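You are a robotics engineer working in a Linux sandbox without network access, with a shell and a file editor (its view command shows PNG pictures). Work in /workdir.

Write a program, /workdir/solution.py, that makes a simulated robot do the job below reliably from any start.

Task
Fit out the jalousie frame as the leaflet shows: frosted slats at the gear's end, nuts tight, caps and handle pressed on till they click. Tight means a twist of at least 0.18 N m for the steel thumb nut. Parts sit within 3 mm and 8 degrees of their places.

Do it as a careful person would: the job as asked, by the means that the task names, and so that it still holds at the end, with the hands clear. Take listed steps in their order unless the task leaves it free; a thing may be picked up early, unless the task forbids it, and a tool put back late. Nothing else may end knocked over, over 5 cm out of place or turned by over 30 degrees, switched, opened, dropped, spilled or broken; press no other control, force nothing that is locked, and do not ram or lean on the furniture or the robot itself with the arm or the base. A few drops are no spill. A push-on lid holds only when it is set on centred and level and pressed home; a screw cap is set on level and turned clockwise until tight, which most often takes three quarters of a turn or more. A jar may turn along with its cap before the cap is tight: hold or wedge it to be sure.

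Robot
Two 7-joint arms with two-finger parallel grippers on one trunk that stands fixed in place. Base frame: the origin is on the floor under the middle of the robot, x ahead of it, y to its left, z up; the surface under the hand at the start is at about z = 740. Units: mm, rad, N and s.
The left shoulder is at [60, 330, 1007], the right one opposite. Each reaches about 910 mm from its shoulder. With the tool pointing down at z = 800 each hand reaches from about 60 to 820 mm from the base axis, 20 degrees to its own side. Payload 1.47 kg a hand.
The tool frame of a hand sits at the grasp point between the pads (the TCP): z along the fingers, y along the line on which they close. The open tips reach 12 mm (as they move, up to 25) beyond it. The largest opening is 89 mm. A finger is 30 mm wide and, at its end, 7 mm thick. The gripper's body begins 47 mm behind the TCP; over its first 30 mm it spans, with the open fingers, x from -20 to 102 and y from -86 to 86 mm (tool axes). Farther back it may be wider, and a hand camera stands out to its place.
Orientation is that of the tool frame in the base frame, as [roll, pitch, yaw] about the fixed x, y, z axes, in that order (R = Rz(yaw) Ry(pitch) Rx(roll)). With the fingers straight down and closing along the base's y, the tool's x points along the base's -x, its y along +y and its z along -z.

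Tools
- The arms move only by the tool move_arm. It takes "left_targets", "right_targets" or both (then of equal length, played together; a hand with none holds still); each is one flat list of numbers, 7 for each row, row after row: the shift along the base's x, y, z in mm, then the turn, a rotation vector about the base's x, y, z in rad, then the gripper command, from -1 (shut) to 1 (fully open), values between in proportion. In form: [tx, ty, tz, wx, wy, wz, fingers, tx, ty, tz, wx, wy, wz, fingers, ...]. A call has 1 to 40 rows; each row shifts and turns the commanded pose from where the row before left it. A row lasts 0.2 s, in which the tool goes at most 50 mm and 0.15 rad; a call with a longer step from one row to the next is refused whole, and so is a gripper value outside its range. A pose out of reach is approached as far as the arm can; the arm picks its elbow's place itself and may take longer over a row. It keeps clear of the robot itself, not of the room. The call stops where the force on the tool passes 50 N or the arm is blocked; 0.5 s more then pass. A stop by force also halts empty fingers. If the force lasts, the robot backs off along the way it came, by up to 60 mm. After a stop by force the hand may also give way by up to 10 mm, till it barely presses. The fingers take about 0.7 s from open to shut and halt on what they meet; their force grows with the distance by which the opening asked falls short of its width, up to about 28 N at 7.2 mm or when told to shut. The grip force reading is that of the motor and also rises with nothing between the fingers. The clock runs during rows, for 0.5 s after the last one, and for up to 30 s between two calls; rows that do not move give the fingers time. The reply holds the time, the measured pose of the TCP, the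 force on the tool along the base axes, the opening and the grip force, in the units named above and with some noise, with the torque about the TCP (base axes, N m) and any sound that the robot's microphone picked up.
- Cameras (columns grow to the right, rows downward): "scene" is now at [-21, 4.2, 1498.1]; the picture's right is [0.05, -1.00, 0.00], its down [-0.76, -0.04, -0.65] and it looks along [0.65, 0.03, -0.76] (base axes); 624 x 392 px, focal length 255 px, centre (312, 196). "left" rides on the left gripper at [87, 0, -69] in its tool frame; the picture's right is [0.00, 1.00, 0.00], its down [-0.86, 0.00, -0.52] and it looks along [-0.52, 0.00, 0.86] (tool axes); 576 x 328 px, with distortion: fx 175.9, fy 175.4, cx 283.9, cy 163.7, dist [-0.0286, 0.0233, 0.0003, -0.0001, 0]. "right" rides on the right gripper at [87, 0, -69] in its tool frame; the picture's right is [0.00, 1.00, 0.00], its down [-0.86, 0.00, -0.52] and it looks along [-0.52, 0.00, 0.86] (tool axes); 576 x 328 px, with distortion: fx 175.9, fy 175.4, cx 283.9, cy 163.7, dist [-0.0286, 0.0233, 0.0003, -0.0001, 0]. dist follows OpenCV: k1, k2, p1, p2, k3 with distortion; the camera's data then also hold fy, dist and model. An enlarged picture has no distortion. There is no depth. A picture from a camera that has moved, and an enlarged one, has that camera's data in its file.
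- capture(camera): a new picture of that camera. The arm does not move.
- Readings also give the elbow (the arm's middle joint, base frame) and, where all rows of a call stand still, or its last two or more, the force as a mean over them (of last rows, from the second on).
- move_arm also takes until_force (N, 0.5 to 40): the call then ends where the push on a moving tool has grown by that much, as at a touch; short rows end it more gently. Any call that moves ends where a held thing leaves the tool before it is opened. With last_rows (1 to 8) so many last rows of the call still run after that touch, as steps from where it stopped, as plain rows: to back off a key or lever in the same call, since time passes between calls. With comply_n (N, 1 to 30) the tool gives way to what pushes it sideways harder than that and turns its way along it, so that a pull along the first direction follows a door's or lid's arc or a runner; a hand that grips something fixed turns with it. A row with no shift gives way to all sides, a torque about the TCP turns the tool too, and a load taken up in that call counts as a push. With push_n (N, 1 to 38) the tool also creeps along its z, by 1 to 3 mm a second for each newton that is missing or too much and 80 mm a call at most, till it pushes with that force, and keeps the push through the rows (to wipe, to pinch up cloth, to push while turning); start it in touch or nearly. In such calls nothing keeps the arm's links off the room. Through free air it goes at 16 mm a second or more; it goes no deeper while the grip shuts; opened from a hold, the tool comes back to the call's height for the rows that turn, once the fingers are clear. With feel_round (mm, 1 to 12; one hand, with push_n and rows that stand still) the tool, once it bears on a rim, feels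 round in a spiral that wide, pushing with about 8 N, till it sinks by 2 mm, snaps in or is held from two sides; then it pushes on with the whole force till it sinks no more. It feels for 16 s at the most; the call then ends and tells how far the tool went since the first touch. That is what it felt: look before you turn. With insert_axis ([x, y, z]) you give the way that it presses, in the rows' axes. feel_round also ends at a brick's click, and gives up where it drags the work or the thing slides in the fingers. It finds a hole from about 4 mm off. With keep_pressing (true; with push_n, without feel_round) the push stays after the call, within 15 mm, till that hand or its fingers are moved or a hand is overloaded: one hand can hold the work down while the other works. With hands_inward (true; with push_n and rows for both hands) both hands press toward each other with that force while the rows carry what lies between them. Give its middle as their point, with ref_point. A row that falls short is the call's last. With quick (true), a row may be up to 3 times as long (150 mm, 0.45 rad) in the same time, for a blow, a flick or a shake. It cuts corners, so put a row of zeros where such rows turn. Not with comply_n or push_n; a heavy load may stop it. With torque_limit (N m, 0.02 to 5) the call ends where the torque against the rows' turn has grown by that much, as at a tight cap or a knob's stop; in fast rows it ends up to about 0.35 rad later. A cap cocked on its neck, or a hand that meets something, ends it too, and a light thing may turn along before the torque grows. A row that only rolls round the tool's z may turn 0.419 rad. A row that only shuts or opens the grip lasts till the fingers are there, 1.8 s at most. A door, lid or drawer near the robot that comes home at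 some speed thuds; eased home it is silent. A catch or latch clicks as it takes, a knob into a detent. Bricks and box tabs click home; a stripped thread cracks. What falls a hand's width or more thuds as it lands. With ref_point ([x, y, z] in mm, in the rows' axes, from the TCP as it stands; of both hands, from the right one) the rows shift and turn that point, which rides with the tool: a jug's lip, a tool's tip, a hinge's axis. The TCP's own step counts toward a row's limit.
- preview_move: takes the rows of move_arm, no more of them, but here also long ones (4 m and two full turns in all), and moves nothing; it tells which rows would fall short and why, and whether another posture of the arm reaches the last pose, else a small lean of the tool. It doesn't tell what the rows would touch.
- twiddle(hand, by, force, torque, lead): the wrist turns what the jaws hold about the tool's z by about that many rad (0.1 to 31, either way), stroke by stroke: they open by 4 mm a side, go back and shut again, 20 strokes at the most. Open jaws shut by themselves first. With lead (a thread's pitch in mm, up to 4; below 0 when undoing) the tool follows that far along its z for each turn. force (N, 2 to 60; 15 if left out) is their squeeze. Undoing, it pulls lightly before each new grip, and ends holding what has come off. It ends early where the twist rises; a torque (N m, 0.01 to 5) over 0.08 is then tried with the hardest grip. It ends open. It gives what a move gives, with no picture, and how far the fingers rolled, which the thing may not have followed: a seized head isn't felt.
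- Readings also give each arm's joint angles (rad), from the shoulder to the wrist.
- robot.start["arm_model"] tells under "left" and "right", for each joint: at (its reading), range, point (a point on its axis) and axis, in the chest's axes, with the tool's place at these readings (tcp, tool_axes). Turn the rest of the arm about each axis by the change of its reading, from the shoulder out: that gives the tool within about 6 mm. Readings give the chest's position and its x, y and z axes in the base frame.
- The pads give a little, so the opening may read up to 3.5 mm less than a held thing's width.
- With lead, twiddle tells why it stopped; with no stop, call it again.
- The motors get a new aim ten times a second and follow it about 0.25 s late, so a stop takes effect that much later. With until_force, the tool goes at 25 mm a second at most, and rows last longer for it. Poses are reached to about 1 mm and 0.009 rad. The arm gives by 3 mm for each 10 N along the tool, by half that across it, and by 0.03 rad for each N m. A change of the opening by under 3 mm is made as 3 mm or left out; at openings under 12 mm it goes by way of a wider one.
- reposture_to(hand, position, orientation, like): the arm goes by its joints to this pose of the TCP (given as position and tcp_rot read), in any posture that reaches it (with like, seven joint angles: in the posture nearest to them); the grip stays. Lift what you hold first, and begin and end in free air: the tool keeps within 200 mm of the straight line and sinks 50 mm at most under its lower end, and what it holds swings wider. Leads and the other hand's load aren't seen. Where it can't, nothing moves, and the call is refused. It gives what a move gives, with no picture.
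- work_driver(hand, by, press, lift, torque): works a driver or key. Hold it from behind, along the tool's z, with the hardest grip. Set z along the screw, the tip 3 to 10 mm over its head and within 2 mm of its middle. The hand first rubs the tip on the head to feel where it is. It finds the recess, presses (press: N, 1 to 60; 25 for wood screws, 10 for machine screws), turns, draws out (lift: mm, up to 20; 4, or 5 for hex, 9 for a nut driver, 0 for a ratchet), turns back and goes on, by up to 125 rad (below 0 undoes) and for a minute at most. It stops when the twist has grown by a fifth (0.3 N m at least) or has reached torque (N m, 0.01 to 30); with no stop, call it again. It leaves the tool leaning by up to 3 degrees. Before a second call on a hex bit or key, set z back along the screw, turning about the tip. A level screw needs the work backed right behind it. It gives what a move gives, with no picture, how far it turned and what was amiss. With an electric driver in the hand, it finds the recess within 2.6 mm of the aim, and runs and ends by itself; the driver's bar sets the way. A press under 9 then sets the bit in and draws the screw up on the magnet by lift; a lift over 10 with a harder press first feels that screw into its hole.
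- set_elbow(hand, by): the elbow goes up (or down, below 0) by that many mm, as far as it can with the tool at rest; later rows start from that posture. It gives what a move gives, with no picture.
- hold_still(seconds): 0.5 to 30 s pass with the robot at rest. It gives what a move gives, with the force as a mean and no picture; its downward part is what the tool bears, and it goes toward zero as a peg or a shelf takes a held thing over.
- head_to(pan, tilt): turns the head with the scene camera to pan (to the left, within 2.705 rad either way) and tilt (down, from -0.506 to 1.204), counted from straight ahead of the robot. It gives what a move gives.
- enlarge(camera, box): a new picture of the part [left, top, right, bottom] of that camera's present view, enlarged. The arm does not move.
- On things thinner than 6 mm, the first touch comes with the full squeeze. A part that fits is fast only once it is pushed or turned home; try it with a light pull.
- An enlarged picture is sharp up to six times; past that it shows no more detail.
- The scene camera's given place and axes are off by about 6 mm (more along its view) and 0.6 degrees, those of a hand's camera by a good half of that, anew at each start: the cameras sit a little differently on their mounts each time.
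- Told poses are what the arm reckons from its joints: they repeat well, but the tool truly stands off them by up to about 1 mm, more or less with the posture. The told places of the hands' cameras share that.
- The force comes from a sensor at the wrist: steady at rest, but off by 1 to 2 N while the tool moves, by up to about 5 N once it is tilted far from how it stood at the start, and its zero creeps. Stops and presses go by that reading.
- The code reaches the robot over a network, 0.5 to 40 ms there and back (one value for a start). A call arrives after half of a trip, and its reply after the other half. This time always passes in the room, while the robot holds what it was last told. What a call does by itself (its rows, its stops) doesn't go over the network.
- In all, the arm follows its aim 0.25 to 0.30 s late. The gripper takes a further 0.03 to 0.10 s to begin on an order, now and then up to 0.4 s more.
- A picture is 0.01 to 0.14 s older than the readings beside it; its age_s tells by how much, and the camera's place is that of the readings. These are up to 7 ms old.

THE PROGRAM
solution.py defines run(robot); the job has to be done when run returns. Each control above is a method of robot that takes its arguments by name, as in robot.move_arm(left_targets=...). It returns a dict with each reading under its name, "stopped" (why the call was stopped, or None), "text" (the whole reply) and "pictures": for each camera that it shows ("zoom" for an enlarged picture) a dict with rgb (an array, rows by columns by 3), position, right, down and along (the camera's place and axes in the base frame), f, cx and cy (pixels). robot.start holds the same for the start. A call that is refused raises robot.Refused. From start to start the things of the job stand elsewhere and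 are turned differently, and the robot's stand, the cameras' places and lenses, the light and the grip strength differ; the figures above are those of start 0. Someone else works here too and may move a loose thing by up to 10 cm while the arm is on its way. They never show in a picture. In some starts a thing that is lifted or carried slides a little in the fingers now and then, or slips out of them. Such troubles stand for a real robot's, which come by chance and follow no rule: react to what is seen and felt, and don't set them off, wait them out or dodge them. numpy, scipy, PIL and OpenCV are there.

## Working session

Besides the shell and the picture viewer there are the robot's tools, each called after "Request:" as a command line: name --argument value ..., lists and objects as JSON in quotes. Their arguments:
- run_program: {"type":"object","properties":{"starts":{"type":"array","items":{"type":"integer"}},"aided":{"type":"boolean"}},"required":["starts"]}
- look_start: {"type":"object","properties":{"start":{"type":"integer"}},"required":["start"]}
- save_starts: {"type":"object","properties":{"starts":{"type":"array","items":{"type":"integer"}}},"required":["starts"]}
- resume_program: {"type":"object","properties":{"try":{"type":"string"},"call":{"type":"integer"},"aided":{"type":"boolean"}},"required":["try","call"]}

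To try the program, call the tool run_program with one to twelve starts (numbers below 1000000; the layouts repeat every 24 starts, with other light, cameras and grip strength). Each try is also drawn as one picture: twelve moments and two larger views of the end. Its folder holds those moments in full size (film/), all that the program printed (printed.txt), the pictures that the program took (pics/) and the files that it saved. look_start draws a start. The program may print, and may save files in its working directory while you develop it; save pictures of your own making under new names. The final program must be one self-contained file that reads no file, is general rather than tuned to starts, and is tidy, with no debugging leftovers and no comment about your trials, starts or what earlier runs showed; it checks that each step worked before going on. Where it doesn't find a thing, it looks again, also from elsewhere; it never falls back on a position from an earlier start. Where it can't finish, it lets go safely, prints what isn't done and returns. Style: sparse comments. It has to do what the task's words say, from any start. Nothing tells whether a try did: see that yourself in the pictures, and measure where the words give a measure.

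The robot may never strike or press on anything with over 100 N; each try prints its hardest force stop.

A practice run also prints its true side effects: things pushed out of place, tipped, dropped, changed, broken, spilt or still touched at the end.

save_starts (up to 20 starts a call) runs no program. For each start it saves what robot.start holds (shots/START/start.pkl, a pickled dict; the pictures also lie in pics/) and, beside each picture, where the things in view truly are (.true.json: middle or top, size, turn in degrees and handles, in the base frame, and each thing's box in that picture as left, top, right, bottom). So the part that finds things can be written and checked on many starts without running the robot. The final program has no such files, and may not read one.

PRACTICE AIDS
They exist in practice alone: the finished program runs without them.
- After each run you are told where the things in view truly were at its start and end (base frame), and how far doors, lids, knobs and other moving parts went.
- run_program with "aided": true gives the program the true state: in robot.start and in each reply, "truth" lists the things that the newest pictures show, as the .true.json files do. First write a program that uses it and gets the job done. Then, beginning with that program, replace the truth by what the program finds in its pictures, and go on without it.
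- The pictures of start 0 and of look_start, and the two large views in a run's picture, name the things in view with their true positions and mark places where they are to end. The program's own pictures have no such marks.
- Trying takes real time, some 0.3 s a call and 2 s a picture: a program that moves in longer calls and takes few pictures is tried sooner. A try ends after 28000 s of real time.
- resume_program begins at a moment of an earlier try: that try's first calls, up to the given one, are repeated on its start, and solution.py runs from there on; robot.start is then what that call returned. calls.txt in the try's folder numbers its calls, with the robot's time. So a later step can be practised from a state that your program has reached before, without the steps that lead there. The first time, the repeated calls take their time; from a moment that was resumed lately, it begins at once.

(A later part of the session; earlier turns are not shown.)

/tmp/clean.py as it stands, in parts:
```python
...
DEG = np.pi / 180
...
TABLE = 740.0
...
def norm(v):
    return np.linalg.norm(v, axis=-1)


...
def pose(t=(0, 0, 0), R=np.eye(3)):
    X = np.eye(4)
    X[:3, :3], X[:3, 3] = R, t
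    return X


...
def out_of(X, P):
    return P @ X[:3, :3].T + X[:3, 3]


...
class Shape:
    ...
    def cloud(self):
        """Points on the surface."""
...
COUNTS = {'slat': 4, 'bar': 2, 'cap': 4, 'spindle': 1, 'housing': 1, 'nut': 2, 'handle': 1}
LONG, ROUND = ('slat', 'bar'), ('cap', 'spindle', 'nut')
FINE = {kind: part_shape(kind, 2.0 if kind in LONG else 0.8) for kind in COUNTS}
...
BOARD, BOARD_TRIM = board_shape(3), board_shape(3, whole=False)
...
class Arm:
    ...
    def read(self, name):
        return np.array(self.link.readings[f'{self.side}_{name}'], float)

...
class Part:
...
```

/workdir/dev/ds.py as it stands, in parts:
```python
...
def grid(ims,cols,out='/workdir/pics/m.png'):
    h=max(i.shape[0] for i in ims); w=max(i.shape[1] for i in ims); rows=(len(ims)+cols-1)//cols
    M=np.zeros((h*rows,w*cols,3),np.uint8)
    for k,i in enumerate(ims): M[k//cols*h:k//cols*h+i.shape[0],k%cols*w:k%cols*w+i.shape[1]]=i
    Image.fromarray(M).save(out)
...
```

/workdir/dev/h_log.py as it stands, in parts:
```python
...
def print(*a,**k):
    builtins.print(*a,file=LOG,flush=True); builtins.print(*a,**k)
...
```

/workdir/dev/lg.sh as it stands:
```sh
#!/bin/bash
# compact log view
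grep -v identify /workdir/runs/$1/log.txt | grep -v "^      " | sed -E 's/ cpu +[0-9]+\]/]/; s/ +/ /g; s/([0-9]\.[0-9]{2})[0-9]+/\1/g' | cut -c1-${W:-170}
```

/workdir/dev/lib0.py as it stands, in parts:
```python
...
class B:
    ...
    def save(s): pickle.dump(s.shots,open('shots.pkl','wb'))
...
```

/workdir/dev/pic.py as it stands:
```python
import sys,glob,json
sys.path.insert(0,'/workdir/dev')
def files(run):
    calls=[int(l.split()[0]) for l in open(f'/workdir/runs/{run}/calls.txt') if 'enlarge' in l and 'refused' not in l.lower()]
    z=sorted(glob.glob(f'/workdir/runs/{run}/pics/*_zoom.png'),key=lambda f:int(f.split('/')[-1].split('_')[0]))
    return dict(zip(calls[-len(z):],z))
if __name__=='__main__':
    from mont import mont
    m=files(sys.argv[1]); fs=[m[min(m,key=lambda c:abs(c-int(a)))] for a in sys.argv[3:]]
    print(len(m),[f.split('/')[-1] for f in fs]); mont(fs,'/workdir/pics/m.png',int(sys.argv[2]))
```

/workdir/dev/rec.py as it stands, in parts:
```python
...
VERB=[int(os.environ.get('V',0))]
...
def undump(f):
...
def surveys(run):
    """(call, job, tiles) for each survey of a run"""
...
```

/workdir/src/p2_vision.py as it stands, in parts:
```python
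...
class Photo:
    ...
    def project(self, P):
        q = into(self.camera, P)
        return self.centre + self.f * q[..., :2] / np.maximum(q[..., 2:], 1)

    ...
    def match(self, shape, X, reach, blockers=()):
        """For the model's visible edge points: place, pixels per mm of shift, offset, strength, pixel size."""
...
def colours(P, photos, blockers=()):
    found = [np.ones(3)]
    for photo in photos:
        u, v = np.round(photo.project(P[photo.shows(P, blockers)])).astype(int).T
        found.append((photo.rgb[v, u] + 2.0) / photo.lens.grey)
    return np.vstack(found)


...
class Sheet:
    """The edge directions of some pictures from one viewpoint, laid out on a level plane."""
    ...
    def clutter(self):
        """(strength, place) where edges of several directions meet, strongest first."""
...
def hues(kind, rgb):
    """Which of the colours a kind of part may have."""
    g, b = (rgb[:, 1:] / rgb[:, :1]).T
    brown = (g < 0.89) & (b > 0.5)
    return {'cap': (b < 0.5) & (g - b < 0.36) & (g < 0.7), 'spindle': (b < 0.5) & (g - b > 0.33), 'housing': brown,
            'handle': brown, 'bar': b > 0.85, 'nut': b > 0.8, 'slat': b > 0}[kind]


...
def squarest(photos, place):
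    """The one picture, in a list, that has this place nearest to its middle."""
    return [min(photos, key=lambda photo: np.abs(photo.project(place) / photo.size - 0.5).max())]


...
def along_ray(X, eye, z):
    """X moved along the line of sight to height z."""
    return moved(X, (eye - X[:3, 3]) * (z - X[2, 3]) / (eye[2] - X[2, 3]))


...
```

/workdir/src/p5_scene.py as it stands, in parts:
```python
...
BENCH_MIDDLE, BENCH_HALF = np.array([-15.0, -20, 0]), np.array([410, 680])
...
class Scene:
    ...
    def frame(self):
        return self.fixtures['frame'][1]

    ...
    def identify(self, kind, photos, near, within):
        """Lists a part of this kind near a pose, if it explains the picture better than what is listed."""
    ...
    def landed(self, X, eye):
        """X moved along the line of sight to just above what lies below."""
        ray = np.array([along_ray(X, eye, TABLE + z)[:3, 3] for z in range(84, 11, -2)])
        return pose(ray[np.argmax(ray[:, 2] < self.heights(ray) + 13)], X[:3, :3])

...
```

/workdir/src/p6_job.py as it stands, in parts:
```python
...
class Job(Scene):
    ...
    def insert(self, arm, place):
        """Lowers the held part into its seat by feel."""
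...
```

```bash
cd /workdir && echo "### 102"; W=190 dev/lg.sh 029_start102 | sed -n '/===== right bar/,/===== left bar/p' | grep -v "hover\|load\|down \|grip " | head -40;  W=190 dev/lg.sh 029_start102 | sed -n '/===== right housing/,/===== right nut/p' | grep -v "hover\|load\|down \|grip " | head -14; grep -i "vent case" -r runs/029_start102/*.txt shots/6/*.json shots/6/pics/*.json 2>/dev/null | head -3 | cut -c1-300
```

```text
### 102
[ 390.3 202] ===== right bar 0 -145
[ 400.7 210] examine bar 0.8 [ 685.58 -267.37 760.58] [-0.38 0.09 -0. ] 0.0
[ 400.7 210] plan bar right final cost 3.5 leans 0/0 w 18 slack 18/11 [ 0. 0. 21.1] [0. 0. 1.] [ 655.63 -120.01 806.44] [ 0. -0. -1.]
[ 426.5 225] FORCED DROP bar [ 656.99 -124.29 841.78]
Trying again: the bar has slipped.
[ 434.4 232] check 0.01 [-0. -0. 6.12] [0. 0. 0.2]
[ 441.9 239] hunt 0.3 [ 656.99 -124.39 784.56] [ 0. -0. 1.]
[ 477.6 245] hunt 0.66 [ 651.73 -158.78 764.54] [-0.05 -0.99 -0.11]
[ 513.0 251] examine bar 0.69 [ 651.44 -159.56 764.88] [-0.29 -0.78 0.35] 92.0
[ 522.3 257] hunt 0.67 [634.01 24.57 779.21] [1. 0. 0.01]
[ 558.1 263] examine bar 0.56 [633.48 14.77 779.15] [-0.53 -9.8 -0.05] 89.1
Trying again: there is no way to reach the bar.
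[ 571.3 277] fixture rack 0.78 [666.52 339.72 740.07] 12.37
[ 571.3 279] survey 
[ 592.5 285] hunt 0.3 [633.48 14.77 779.15] [1. 0. 0.02]
[ 628.4 291] hunt 0.63 [627.22 24.84 766.8 ] [ 0.99 0. -0.14]
[ 663.9 297] examine bar 0.01 [623.3 17.14 765.74] [-3.93 -7.7 -1.05] 97.9
Trying again: the bar is not where it was.
[ 671.0 303] hunt 0.87 [625.25 25.57 765.28] [1. 0. 0.01]
[ 706.2 309] examine bar 0.64 [624.52 33.61 763.42] [-0.73 8.04 -1.86] 89.6
Trying again: the bar is not where it was.
[ 712.4 325] survey 
[ 996.5 385] hunt 0.82 [625.64 25.23 759.51] [1. 0. 0.02]
[1032.5 392] examine bar 0.83 [624.94 25.2 766.07] [-0.7 -0.02 6.56] 89.1
Trying again: the bar is not where it was.
[1042.5 399] hunt 0.85 [625.23 24.73 768.6 ] [1. 0. 0.]
[1077.8 405] examine bar 0.64 [624.39 29.95 774.96] [-0.84 5.22 6.36] 89.7
Trying again: the bar is not where it was.
[1084.0 421] survey 
[1350.0 482] hunt 0.83 [565.07 24.2 752.99] [ 0.99 0. -0.16]
[1385.9 489] examine bar 0.01 [563.87 11.95 752.97] [ -1.2 -12.25 -0.03] 99.4
Trying again: the bar is not where it was.
[1394.1 496] hunt 0.3 [565.07 24.2 752.99] [ 0.99 0. -0.16]
[1429.2 502] hunt 0.3 [565.07 24.2 752.99] [ 0.99 0. -0.16]
[1463.6 508] hunt 0.3 [565.07 24.2 752.99] [ 0.99 0. -0.16]
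[1498.1 514] examine bar 0.02 [563.11 19.47 757.01] [-1.96 -4.74 4.01] 98.5
Trying again: the bar is not where it was.
[1502.5 530] survey 
[1768.7 591] hunt 0.48 [541.35 9.59 814.91] [ 1. -0.01 -0.06]
[1805.2 597] hunt 0.48 [541.35 9.59 814.91] [ 1. -0.01 -0.06]
[2946.8 1358] ===== right housing -85.0 -200.0
[2956.0 1367] examine housing 0.48 [ 830.99 -515.26 753.5 ] [-0.11 0.99 0. ] 0.0
[2956.0 1367] plan housing right final cost 2.4 leans 25/25 w 34 slack 18/11 [-0. 0. 16.52] [0. 0. 6.] [ 564.64 -178.58 794.31] [ 0.37 0.21 -0.91]
[2986.7 1383] FORCED DROP housing [ 569.17 -178.84 856.22]
[2990.0 1385] < move_arm {} | heard: thud, thud, thud, thud
Trying again: the housing has slipped.
[2995.0 1390] check 0.01 [ 0.03 0.01 10.1 ] [0.01 0.03 1.63]
[3002.1 1397] examine housing 0.09 [ 562.97 -200.64 776.8 ] [ -6.19 -21.8 3.35] 90.0
Trying again: the housing is not where it was.
[3010.1 1413] survey 
[3040.0 1419] examine housing 0.29 [ 642.2 -148.25 779.69] [ 8.2 -0.6 2.88] 94.5
[3040.0 1419] survey 
[3164.4 1440] examine housing 0.25 [809.03 -62.14 775.04] [1.44 3.23 1.24] 90.3
[3195.4 1449] examine housing 0.12 [507.39 -50.9 786. ] [0.42 1.6 0. ] 90.0
```

```bash
cd /workdir && cat > dev/t_when.py <<'E'
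import glob,re
for f in sorted(glob.glob('runs/0[23]*/log.txt')):
    L=open(f).read().splitlines(); run=f.split('/')[1]; g=None
    for i,l in enumerate(L):
        m=re.match(r'\[\s*([\d.]+)\s+(\d+)',l)
        if m: t=float(m[1])
        if ' plan ' in l: pl=l.split('plan ')[1].split()[:3]; forced=False; held=False
        if ' grip ' in l and m: g=t
        if ' held ' in l and 'left the tool' not in l: held=True
        if 'FORCED' in l: forced=True
        if 'has slipped' in l and not forced:
            nxt=[x for x in L[i:i+200] if 'examine '+pl[0] in x][:2]
            print(run,*pl,'after %.1f s'%(t-g),'held' if held else '',L[i-1].split('<')[-1][:14],'|',*[re.sub(r' +',' ',x.split('examine')[1])[:38] for x in nxt])
E
python3 dev/t_when.py; cd dev; cat t_sv.py; grep -n "survey" ../runs/029_start109/log.txt | head
```

```text
021_start52 cap right stage after 8.2 s   move_arm {} | |  cap 0.01 [433.1 -18.53 747.5 ] [17.47  cap 0.84 [ 549.11 -526.55 749. ] [-2.
022_start48 slat left final after 2.7 s   move_arm {} | |  slat 0.76 [721.28 416.1 789.47] [ -0.  slat 0.68 [671.35 416.94 789.47] [-2.
022_start48 bar right stage after 4.3 s   move_arm {} | |  bar 0.67 [ 631.82 -238.12 760.38] [ 2  bar 0.87 [355.49 74.77 744.5 ] [ 0.05
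022_start48 nut right final after 4.7 s   reposture_to  |  nut 0.34 [ 593.65 -131.87 776.73] [-1  nut 0.61 [ 642.1 -225.08 759.73] [ 0.
022_start50 cap right final after 2.5 s   move_arm {} | |  cap 0.08 [ 545.18 -368.1 747.84] [26.  cap 0.76 [ 541.38 -354.31 747.5 ] [-1
022_start50 nut right stage after 3.0 s   move_arm {} | |  nut 0.75 [ 634.43 -492.74 756. ] [-28  nut 0.6 [ 549.79 -483.07 751.15] [-4.
022_start51 bar right final after 2.3 s   move_arm {} | |  bar 0.73 [ 704.16 -306.37 760.51] [-1  bar 0.77 [ 708.43 -359.36 760.51] [-0
022_start51 nut right stage after 2.8 s   move_arm {} | |  nut 0.02 [ 664.67 -571.75 753.86] [-3  nut 0.79 [ 642.6 -565.24 756. ] [-1.2
022_start51 nut right stage after 6.9 s   reposture_to  |  nut 0.74 [ 689.71 -551.58 756. ] [29.  nut 0.58 [ 659.54 -546.13 751.15] [-0
022_start51 nut right stage after 3.0 s   move_arm {} | |  nut 0.58 [ 659.54 -546.13 751.15] [-0  nut 0.59 [ 659.58 -546.07 751.15] [0.
023_start53 cap right stage after 0.0 s  [ 842.0 453 cp |  cap 0.01 [385.19 -10.5 747.5 ] [-9.43  cap 0.65 [484.7 183.03 747.5 ] [-0.6 
023_start55 nut right final after 5.5 s   reposture_to  |  nut 0.77 [ 541.6 -167.27 756. ] [-4.3  nut 0.61 [ 551.55 -482.75 751.15] [-3
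023_start60 bar right final after 1.3 s   move_arm {} | |  bar 0.63 [ 690.85 -196.43 760.56] [-0  bar 0.52 [654.96 -69.93 784.48] [-3.9
023_start60 bar right stage after 3.4 s   move_arm {} | |  bar 0.62 [ 691.24 -248.35 760.56] [ 1  bar 0.87 [354.72 76.52 744.5 ] [-0.55
023_start60 cap right final after 0.0 s  [ 699.1 403 cp |  cap 0.04 [558.39 -68.65 796.99] [-6.4  cap 0.59 [461.5 -31.2 748.8] [-0.49 1
023_start60 nut right final after 5.3 s   reposture_to  |  nut 0.28 [ 563.75 -188.16 759.3 ] [ 4  nut 0.58 [ 600.96 -269.3 761.36] [-1.
023_start64 nut right final after 3.6 s   move_arm {} | |  nut 0.63 [ 498.97 -465.02 751.15] [-1  nut 0.1 [ 531.1 -664.33 749.71] [21.7
023_start64 nut right stage after 5.4 s   move_arm {} | |  nut 0.1 [ 531.1 -664.33 749.71] [21.7  nut 0.38 [618.79 -99.11 772.52] [ -3.
028_start83 handle right final after 6.9 s   reposture_to  |  handle 0.18 [ 590.33 -476.13 749.65]   handle 0.31 [ 576.8 -490.91 757.74] [
028_start86 cap right final after 6.9 s   reposture_to  |  cap 0.01 [ 520.53 -317.45 747.5 ] [29  cap 0.71 [ 530.9 -406.47 747.5 ] [-1.
028_start86 nut right stage after 12.1 s   move_arm {} | |  nut 0.77 [ 553.54 -485.07 756. ] [-1.
028_start89 bar right final after 1.7 s   move_arm {} | |  bar 0.72 [ 701.59 -103.82 760.44] [-0  bar 0.85 [ 702.35 -157.05 760.44] [ 0
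028_start89 housing right final after 4.2 s   move_arm {} | |  housing 0.63 [ 875.04 -359.68 753.5 ]
028_start89 handle right stage after 3.7 s   move_arm {} | |  handle 0.71 [ 766.14 -221.23 756.63]   handle 0.71 [ 575.61 -384.97 749.65] 
029_start103 housing right stage after 3.6 s   move_arm {} | |  housing 0.51 [ 930.97 -238.61 753.5 ]  housing 0.38 [ 797.36 -505.22 753.5 ]
029_start103 handle right stage after 7.3 s   reposture_to  |  handle 0.48 [ 576.04 -499.44 747.99]   handle 0.47 [ 576. -499.12 747.99] [-
029_start96 bar right final after 1.3 s   move_arm {} | |  bar 0.7 [ 625.14 -187.96 760.51] [-0.  bar 0.8 [ 629.65 -239.07 760.51] [0.4
from rec import *
run=sys.argv[1]; want=list(map(int,sys.argv[2].split(','))) if len(sys.argv)>2 else None
def note(self,*a):
    if a[0]=='  identify' and a[2]>float(os.environ.get('MIN',0.27)) and a[1] not in LONG: seen[(a[1],*np.round(a[4][:2]/6))]='%s %.2f<%.2f (%.0f,%.0f,%.0f)t%d'%(a[1],a[3],a[2],*a[4],a[5])
Scene.note=note
for n,job,tiles in surveys(run):
    if want and n not in want: continue
    seen={}; t=time.time(); job.parts=[p for p in job.parts if p.fitted or p.kind not in sys.argv[3:]]
    job.scan(tiles,out_of(job.frame,BENCH_MIDDLE),BENCH_HALF)
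    print(run,n,'%.0fs'%(time.time()-t),'; '.join(sorted(seen.values(),reverse=True)[:14]),flush=True)
65:[  70.9  51 cpu  90] survey 
92:[ 151.6  67 cpu 111] survey 
223:[ 894.6 495 cpu 359] survey 
324:[1478.3 875 cpu 457] survey 
343:[1563.9 940 cpu 478] survey 
357:[1637.9 1003 cpu 493] survey 
398:[1787.2 1109 cpu 539] survey 
419:[1817.1 1116 cpu 568] survey 
440:[1852.7 1124 cpu 599] survey 
538:[2531.6 1363 cpu 685] survey 
```

```bash
cd /workdir/dev && cat > /tmp/t1.py <<'E'
import sys; sys.path.insert(0,'/workdir/dev')
from rec import *
P=np.array([442,-384,749.]); ims=[]
for n,job,tiles in surveys('029_start109'):
    if n not in (875,940,1003): continue
    t=squarest(tiles,P)[0]; im=t.rgb.copy(); u,v=t.project(P); cv2.circle(im,(int(u),int(v)),45,(0,255,0),1); ims.append(im)
    if n==875:
        sheet=Sheet(tiles,out_of(job.frame,BENCH_MIDDLE),BENCH_HALF,1.5,0,[])
        print([(round(s,2),p.round()) for s,p in sheet.clutter() if norm(p[:2]-P[:2])<60], job.frame[:3,3])
grid(ims,2)
E
OMP_NUM_THREADS=1 python3 /tmp/t1.py
```

```text
[] [705.27 124.96 739.93]
```

View /workdir/pics/m.png

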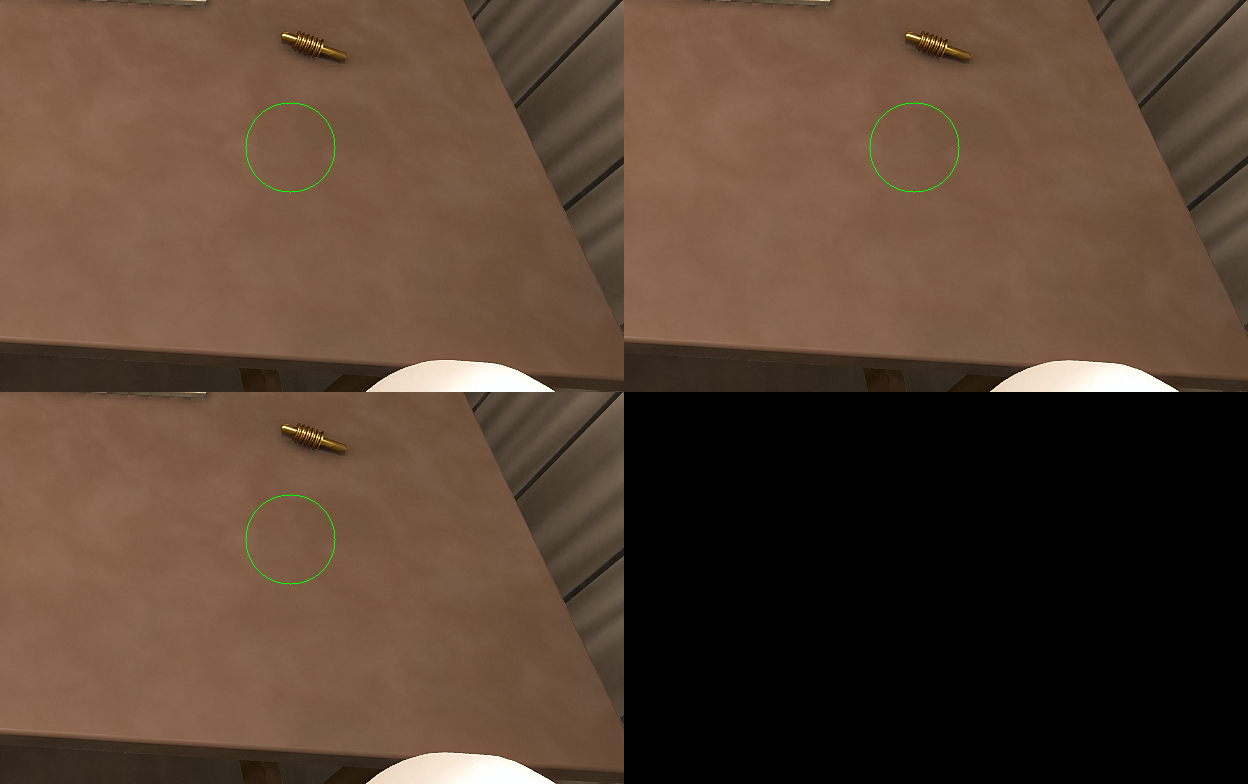

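```bash
cd /workdir && sed -n 312,362p runs/029_start109/log.txt | cut -c1-130; cd dev; cat > /tmp/t1.py <<'E'
import sys; sys.path.insert(0,'/workdir/dev')
from rec import *
VERB[0]=1
for n,job,tiles in surveys('029_start109'):
    if n!=875: continue
    job.parts=[p for p in job.parts if p.kind!='spindle']
    sheet=Sheet(tiles,out_of(job.frame,BENCH_MIDDLE),BENCH_HALF,1.5,0,[])
    for i,(s,p) in enumerate(sheet.clutter()):
        if norm(p[:2]-[570,-410])<60:
            near=job.landed(pose(p),sheet.eye); patch = near[:3, 3] + np.mgrid[-20:21:2, -20:21:2, 0:1].reshape(3, -1).T
            rgb=colours(patch,squarest(tiles,near[:3,3])); print(i,s,p,{k:hues(k,rgb).mean().round(2) for k in COUNTS}, job.lens.grey)
            job.identify('spindle',tiles,near,32)
            rgb=colours(out_of(job.parts[-1].X,0.8*FINE['spindle'].cloud()),squarest(tiles,near[:3,3])); g,b=(rgb[:,1:]/rgb[:,:1]).T; print(np.percentile(g,[10,50,90]),np.percentile(b,[10,50,90]),np.percentile(g-b,[10,50,90]))
E
OMP_NUM_THREADS=1 python3 /tmp/t1.py
```

```text
[1405.3 814 cpu 445] hover 0.69 [-0.36 -0.13  0.05] [-0.06  0.05  0.09]
[1411.8 818 cpu 445] grip 17.7 18 [0.32 0.2  0.01] [1.1 0.2 0.7]
[1414.4 820 cpu 445] load 0.5
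[1422.1 826 cpu 446] held 0.86 [ 0.1  -0.58  0.77] 0.3 17.7
[1427.4 828 cpu 446] set down [0.59 0.31 0.57]
[1440.6 840 cpu 451] examine spindle 0.71 [ 566.61 -434.1   748.9 ] [ 1.27  0.52 -0.57] 90.0
[1440.6 840 cpu 452] plan spindle right final cost 8.1 leans 65/25 w 8 slack 18/11 [-11.     0.    20.87] [ 0.  0. 16.] [629.48 -9
[1455.0 845 cpu 453] hover 0.62 [-0.34  0.18  0.  ] [ 0.01 -0.    0.17]
[1461.6 849 cpu 453] grip 7.5 8 [ 0.4  -0.01  0.11] [1.2 0.  0.3]
[1464.0 851 cpu 453] load 0.7
[1468.3 854 cpu 453] FORCED DROP spindle [ 585.17 -373.47  838.08]
Trying again: the spindle has slipped.
[1478.3 875 cpu 457] survey 
      nut 0.74 [ 701.26 -270.4   764.75] t0  
      housing 0.55 [ 810.79 -100.17  753.5 ] t0  
      handle 0.62 [ 741.26 -331.46  756.74] t92  
      nut 0.56 [ 685.08 -418.83  751.15] t76 
[1488.2 879 cpu 459]   identify spindle 0.05 0.05 [855.25  74.96 766.05] 86 False False
[1488.2 879 cpu 460]   identify spindle 0.07 0.07 [783.83 250.18 839.81] 81 False False
[1495.0 882 cpu 461]   identify spindle 0.24 0.13 [667.73 354.77 763.1 ] 81 False False
[1502.1 888 cpu 463]   identify spindle 0.16 0.04 [675.05 369.51 751.14] 81 False False
[1511.8 893 cpu 465]   identify spindle 0.09 0.09 [852.65  13.06 764.92] 78 False False
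[1511.8 893 cpu 465]   identify spindle 0.0 0.0 [837.07 167.04 797.08] 172 False False
[1511.8 893 cpu 466]   identify spindle 0.09 0.09 [853.45 168.5  784.87] 4 False False
[1527.0 903 cpu 468]   identify spindle 0.13 0.13 [468.96 821.17 751.14] 81 False False
[1527.0 903 cpu 469]   identify spindle 0.17 0.17 [483.7  797.96 767.99] 8 False False
[1527.0 903 cpu 469]   identify spindle 0.15 0.15 [483.34 798.61 767.98] 7 False False
[1527.0 903 cpu 470]   identify spindle 0.14 0.14 [482.74 798.96 767.99] 6 False False
[1533.2 906 cpu 471]   identify spindle 0.05 0.05 [547.95  50.84 767.53] 106 False False
[1540.4 910 cpu 473]   identify spindle 0.05 0.05 [552.57  24.64 766.88] 102 False False
[1540.4 910 cpu 474]   identify spindle 0.06 0.06 [548.54  24.7  765.08] 99 False False
[1563.9 940 cpu 478] survey 
      nut 0.74 [ 701.26 -270.4   764.75] t0  
      housing 0.55 [ 810.79 -100.17  753.5 ] t0  
      handle 0.62 [ 741.26 -331.46  756.74] t92  
      nut 0.56 [ 685.08 -418.83  751.15] t76 
[1572.0 943 cpu 479]   identify spindle 0.0 0.0 [840.25  89.9  797.13] 0 False False
[1572.0 943 cpu 480]   identify spindle 0.03 0.03 [857.08  69.54 784.91] 7 False False
[1576.9 946 cpu 481]   identify spindle 0.2 0.14 [678.74 334.34 791.01] 102 False False
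[1583.7 952 cpu 483]   identify spindle 0.15 0.15 [672.85 359.5  761.92] 102 False False
[1591.8 956 cpu 484]   identify spindle 0.0 0.0 [837.01 176.51 797.1 ] 172 False False
[1604.9 966 cpu 485]   identify spindle 0.15 0.15 [483.9  798.9  767.97] 7 False False
[1604.9 966 cpu 485]   identify spindle 0.2 0.2 [484.76 799.63 767.98] 169 False False
[1604.9 966 cpu 487]   identify spindle 0.26 0.26 [476.34 809.96 749.95] 102 False False
[1616.7 973 cpu 488]   identify spindle 0.06 0.06 [547.14  33.2  768.06] 81 False False
[1637.9 1003 cpu 493] survey 
      nut 0.74 [ 701.26 -270.4   764.75] t0  
      housing 0.55 [ 810.79 -100.17  753.5 ] t0  
      handle 0.62 [ 741.26 -331.46  756.74] t92  
      nut 0.56 [ 685.08 -418.83  751.15] t76 
[1647.5 1009 cpu 495]   identify spindle 0.27 0.2 [675.41 359.35 761.92] 102 False False
```

```bash
cd /workdir/dev; cat > /tmp/t1.py <<'E'
import sys; sys.path.insert(0,'/workdir/dev')
from rec import *
VERB[0]=1
for n,job,tiles in surveys('029_start109'):
    if n!=875: continue
    job.parts=[p for p in job.parts if p.kind!='spindle']
    sheet=Sheet(tiles,out_of(job.frame,BENCH_MIDDLE),BENCH_HALF,1.5,0,[])
    c=sheet.clutter(); print(len(c))
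    for i,(s,p) in enumerate(c):
        if p[1]<-330 and p[0]<680: print(i,round(s,2),p.round())
    f=np.clip(norm(sheet.field)*255,0,255).astype(np.uint8)[::-1,::-1]; Image.fromarray(f).save('/workdir/pics/m.png')
    print(len(tiles),[t.project(np.array([570,-410,749.])).round() for t in tiles])
E
OMP_NUM_THREADS=1 python3 /tmp/t1.py
```

```text
233
68 0.28 [ 612. -344.  740.]
154 0.15 [ 678. -422.  740.]
14 [array([283.,  30.]), array([690.,  47.]), array([1100.,   66.]), array([1511.,   85.]), array([370., 296.]), array([774., 315.]), array([1187.,  334.]), array([1594.,  354.]), array([455., 564.]), array([868., 586.]), array([1269.,  602.]), array([1679.,  623.]), array([568., 358.]), array([1440.,  366.])]
```

View /workdir/pics/m.png

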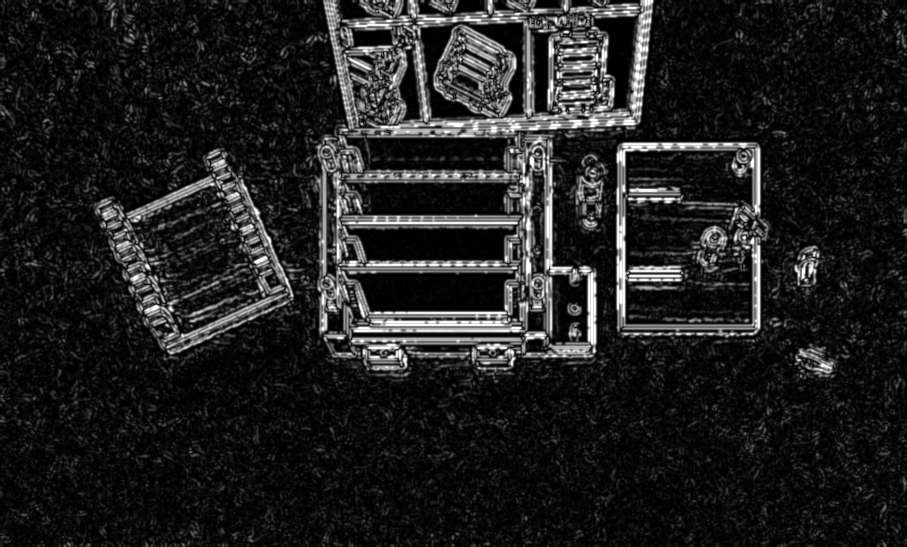

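```bash
cd /workdir/dev; cat > t_clut.py <<'E'
from rec import *
def clutter(self,wide):
    blur = lambda image,s: cv2.GaussianBlur(image, (0, 0), s / self.cell)
    field = self.field * (norm(self.field) > 0.3)[..., None]
    straight=norm(blur(field,7))
    if wide: straight=np.minimum(straight,wide/7*norm(blur(field,wide)))
    busy, found = blur(norm(field),7) - straight, []
    while busy.max() > 0.03:
        i, j = np.unravel_index(busy.argmax(), busy.shape)
        place = self.corner + self.cell * (np.array([i, j]) - self.margin)
        found.append((float(busy[i, j]), np.r_[place, self.middle[2]]))
        cv2.circle(busy, (int(j), int(i)), int(22 / self.cell), 0.0, -1)
    return found
for run in sys.argv[1:]:
  try:
    for k,(n,job,tiles) in enumerate(surveys(run)):
        if run=='029_start109':
            if n!=875: continue
            job.parts=[p for p in job.parts if p.kind!='spindle']+[Part('spindle',pose([562,-440,749]))]
        else:
            if k: break
            job=undump(sorted(glob.glob(f'/workdir/runs/{run}/d*hover_slat*'))[0])[0]
        known=[(BOARD_TRIM if s is BOARD else s,X) for s,X in job.fixtures.values()]+[(p.shape,p.X) for p in job.parts if p.bulky or p.fitted]
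        sheet=Sheet(tiles,out_of(job.frame,BENCH_MIDDLE),BENCH_HALF,1.5,0,known)
        for wide in (0,50):
            c=clutter(sheet,wide); o=[]
            for p in job.parts:
                if p.kind in LONG or p.fitted: continue
                q=along_ray(p.X,sheet.eye,TABLE)[:3,3]; hit=[(i,s) for i,(s,P) in enumerate(c) if norm(P-q)<(40 if p.kind=='housing' else 28)]
                i,s=hit[0] if hit else (999,0)
                if s<0.13: o.append('%s t%.0f %.2f #%d'%(p.kind,p.tilt/DEG,s,i))
            print(run,wide,'n',sum(s>0.06 for s,_ in c),o,flush=True)
  except Exception as e: print(run,'ERR',repr(e)[:60])
E
export OMP_NUM_THREADS=1; R=($(ls ../runs | grep "^02[3-9]" | grep -v "^027")); python3 t_clut.py ${R[@]:0:12} > /tmp/a.txt & python3 t_clut.py ${R[@]:12} > /tmp/b.txt; wait; cat /tmp/a.txt /tmp/b.txt
```

```text
023_start53 ERR IndexError('list index out of range')
023_start55 ERR IndexError('list index out of range')
023_start60 ERR IndexError('list index out of range')
023_start61 ERR IndexError('list index out of range')
023_start64 ERR IndexError('list index out of range')
023_start72 ERR IndexError('list index out of range')
024_start0 0 n 48 ['spindle t0 0.07 #43']
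024_start0 50 n 87 []
024_start11 0 n 28 ['nut t0 0.12 #16', 'spindle t0 0.04 #33']
024_start11 50 n 53 ['nut t0 0.12 #32']
024_start8 0 n 43 []
024_start8 50 n 73 []
025_start6 0 n 31 ['spindle t90 0.11 #19']
025_start6 50 n 64 []
025_start8 0 n 38 []
025_start8 50 n 75 []
026_start10 0 n 32 ['spindle t0 0.12 #22']
026_start10 50 n 59 []
026_start9 0 n 46 ['spindle t0 0.07 #38']
026_start9 50 n 75 []
028_start83 0 n 35 ['spindle t0 0.08 #25']
028_start83 50 n 63 []
028_start86 0 n 39 []
028_start86 50 n 69 []
028_start87 0 n 41 []
028_start87 50 n 73 []
028_start89 0 n 31 []
028_start89 50 n 61 []
028_start90 0 n 37 ['nut t76 0.10 #26', 'spindle t0 0.07 #35']
028_start90 50 n 65 ['nut t76 0.10 #46']
028_start91 0 n 50 []
028_start91 50 n 98 []
029_start102 0 n 40 ['spindle t90 0.12 #21', 'nut t76 0.10 #23']
029_start102 50 n 78 []
029_start103 0 n 41 ['nut t76 0.13 #24']
029_start103 50 n 74 []
029_start109 0 n 33 ['spindle t0 0.05 #36']
029_start109 50 n 74 []
029_start96 0 n 49 ['spindle t0 0.06 #54', 'nut t76 0.12 #21']
029_start96 50 n 93 []
```

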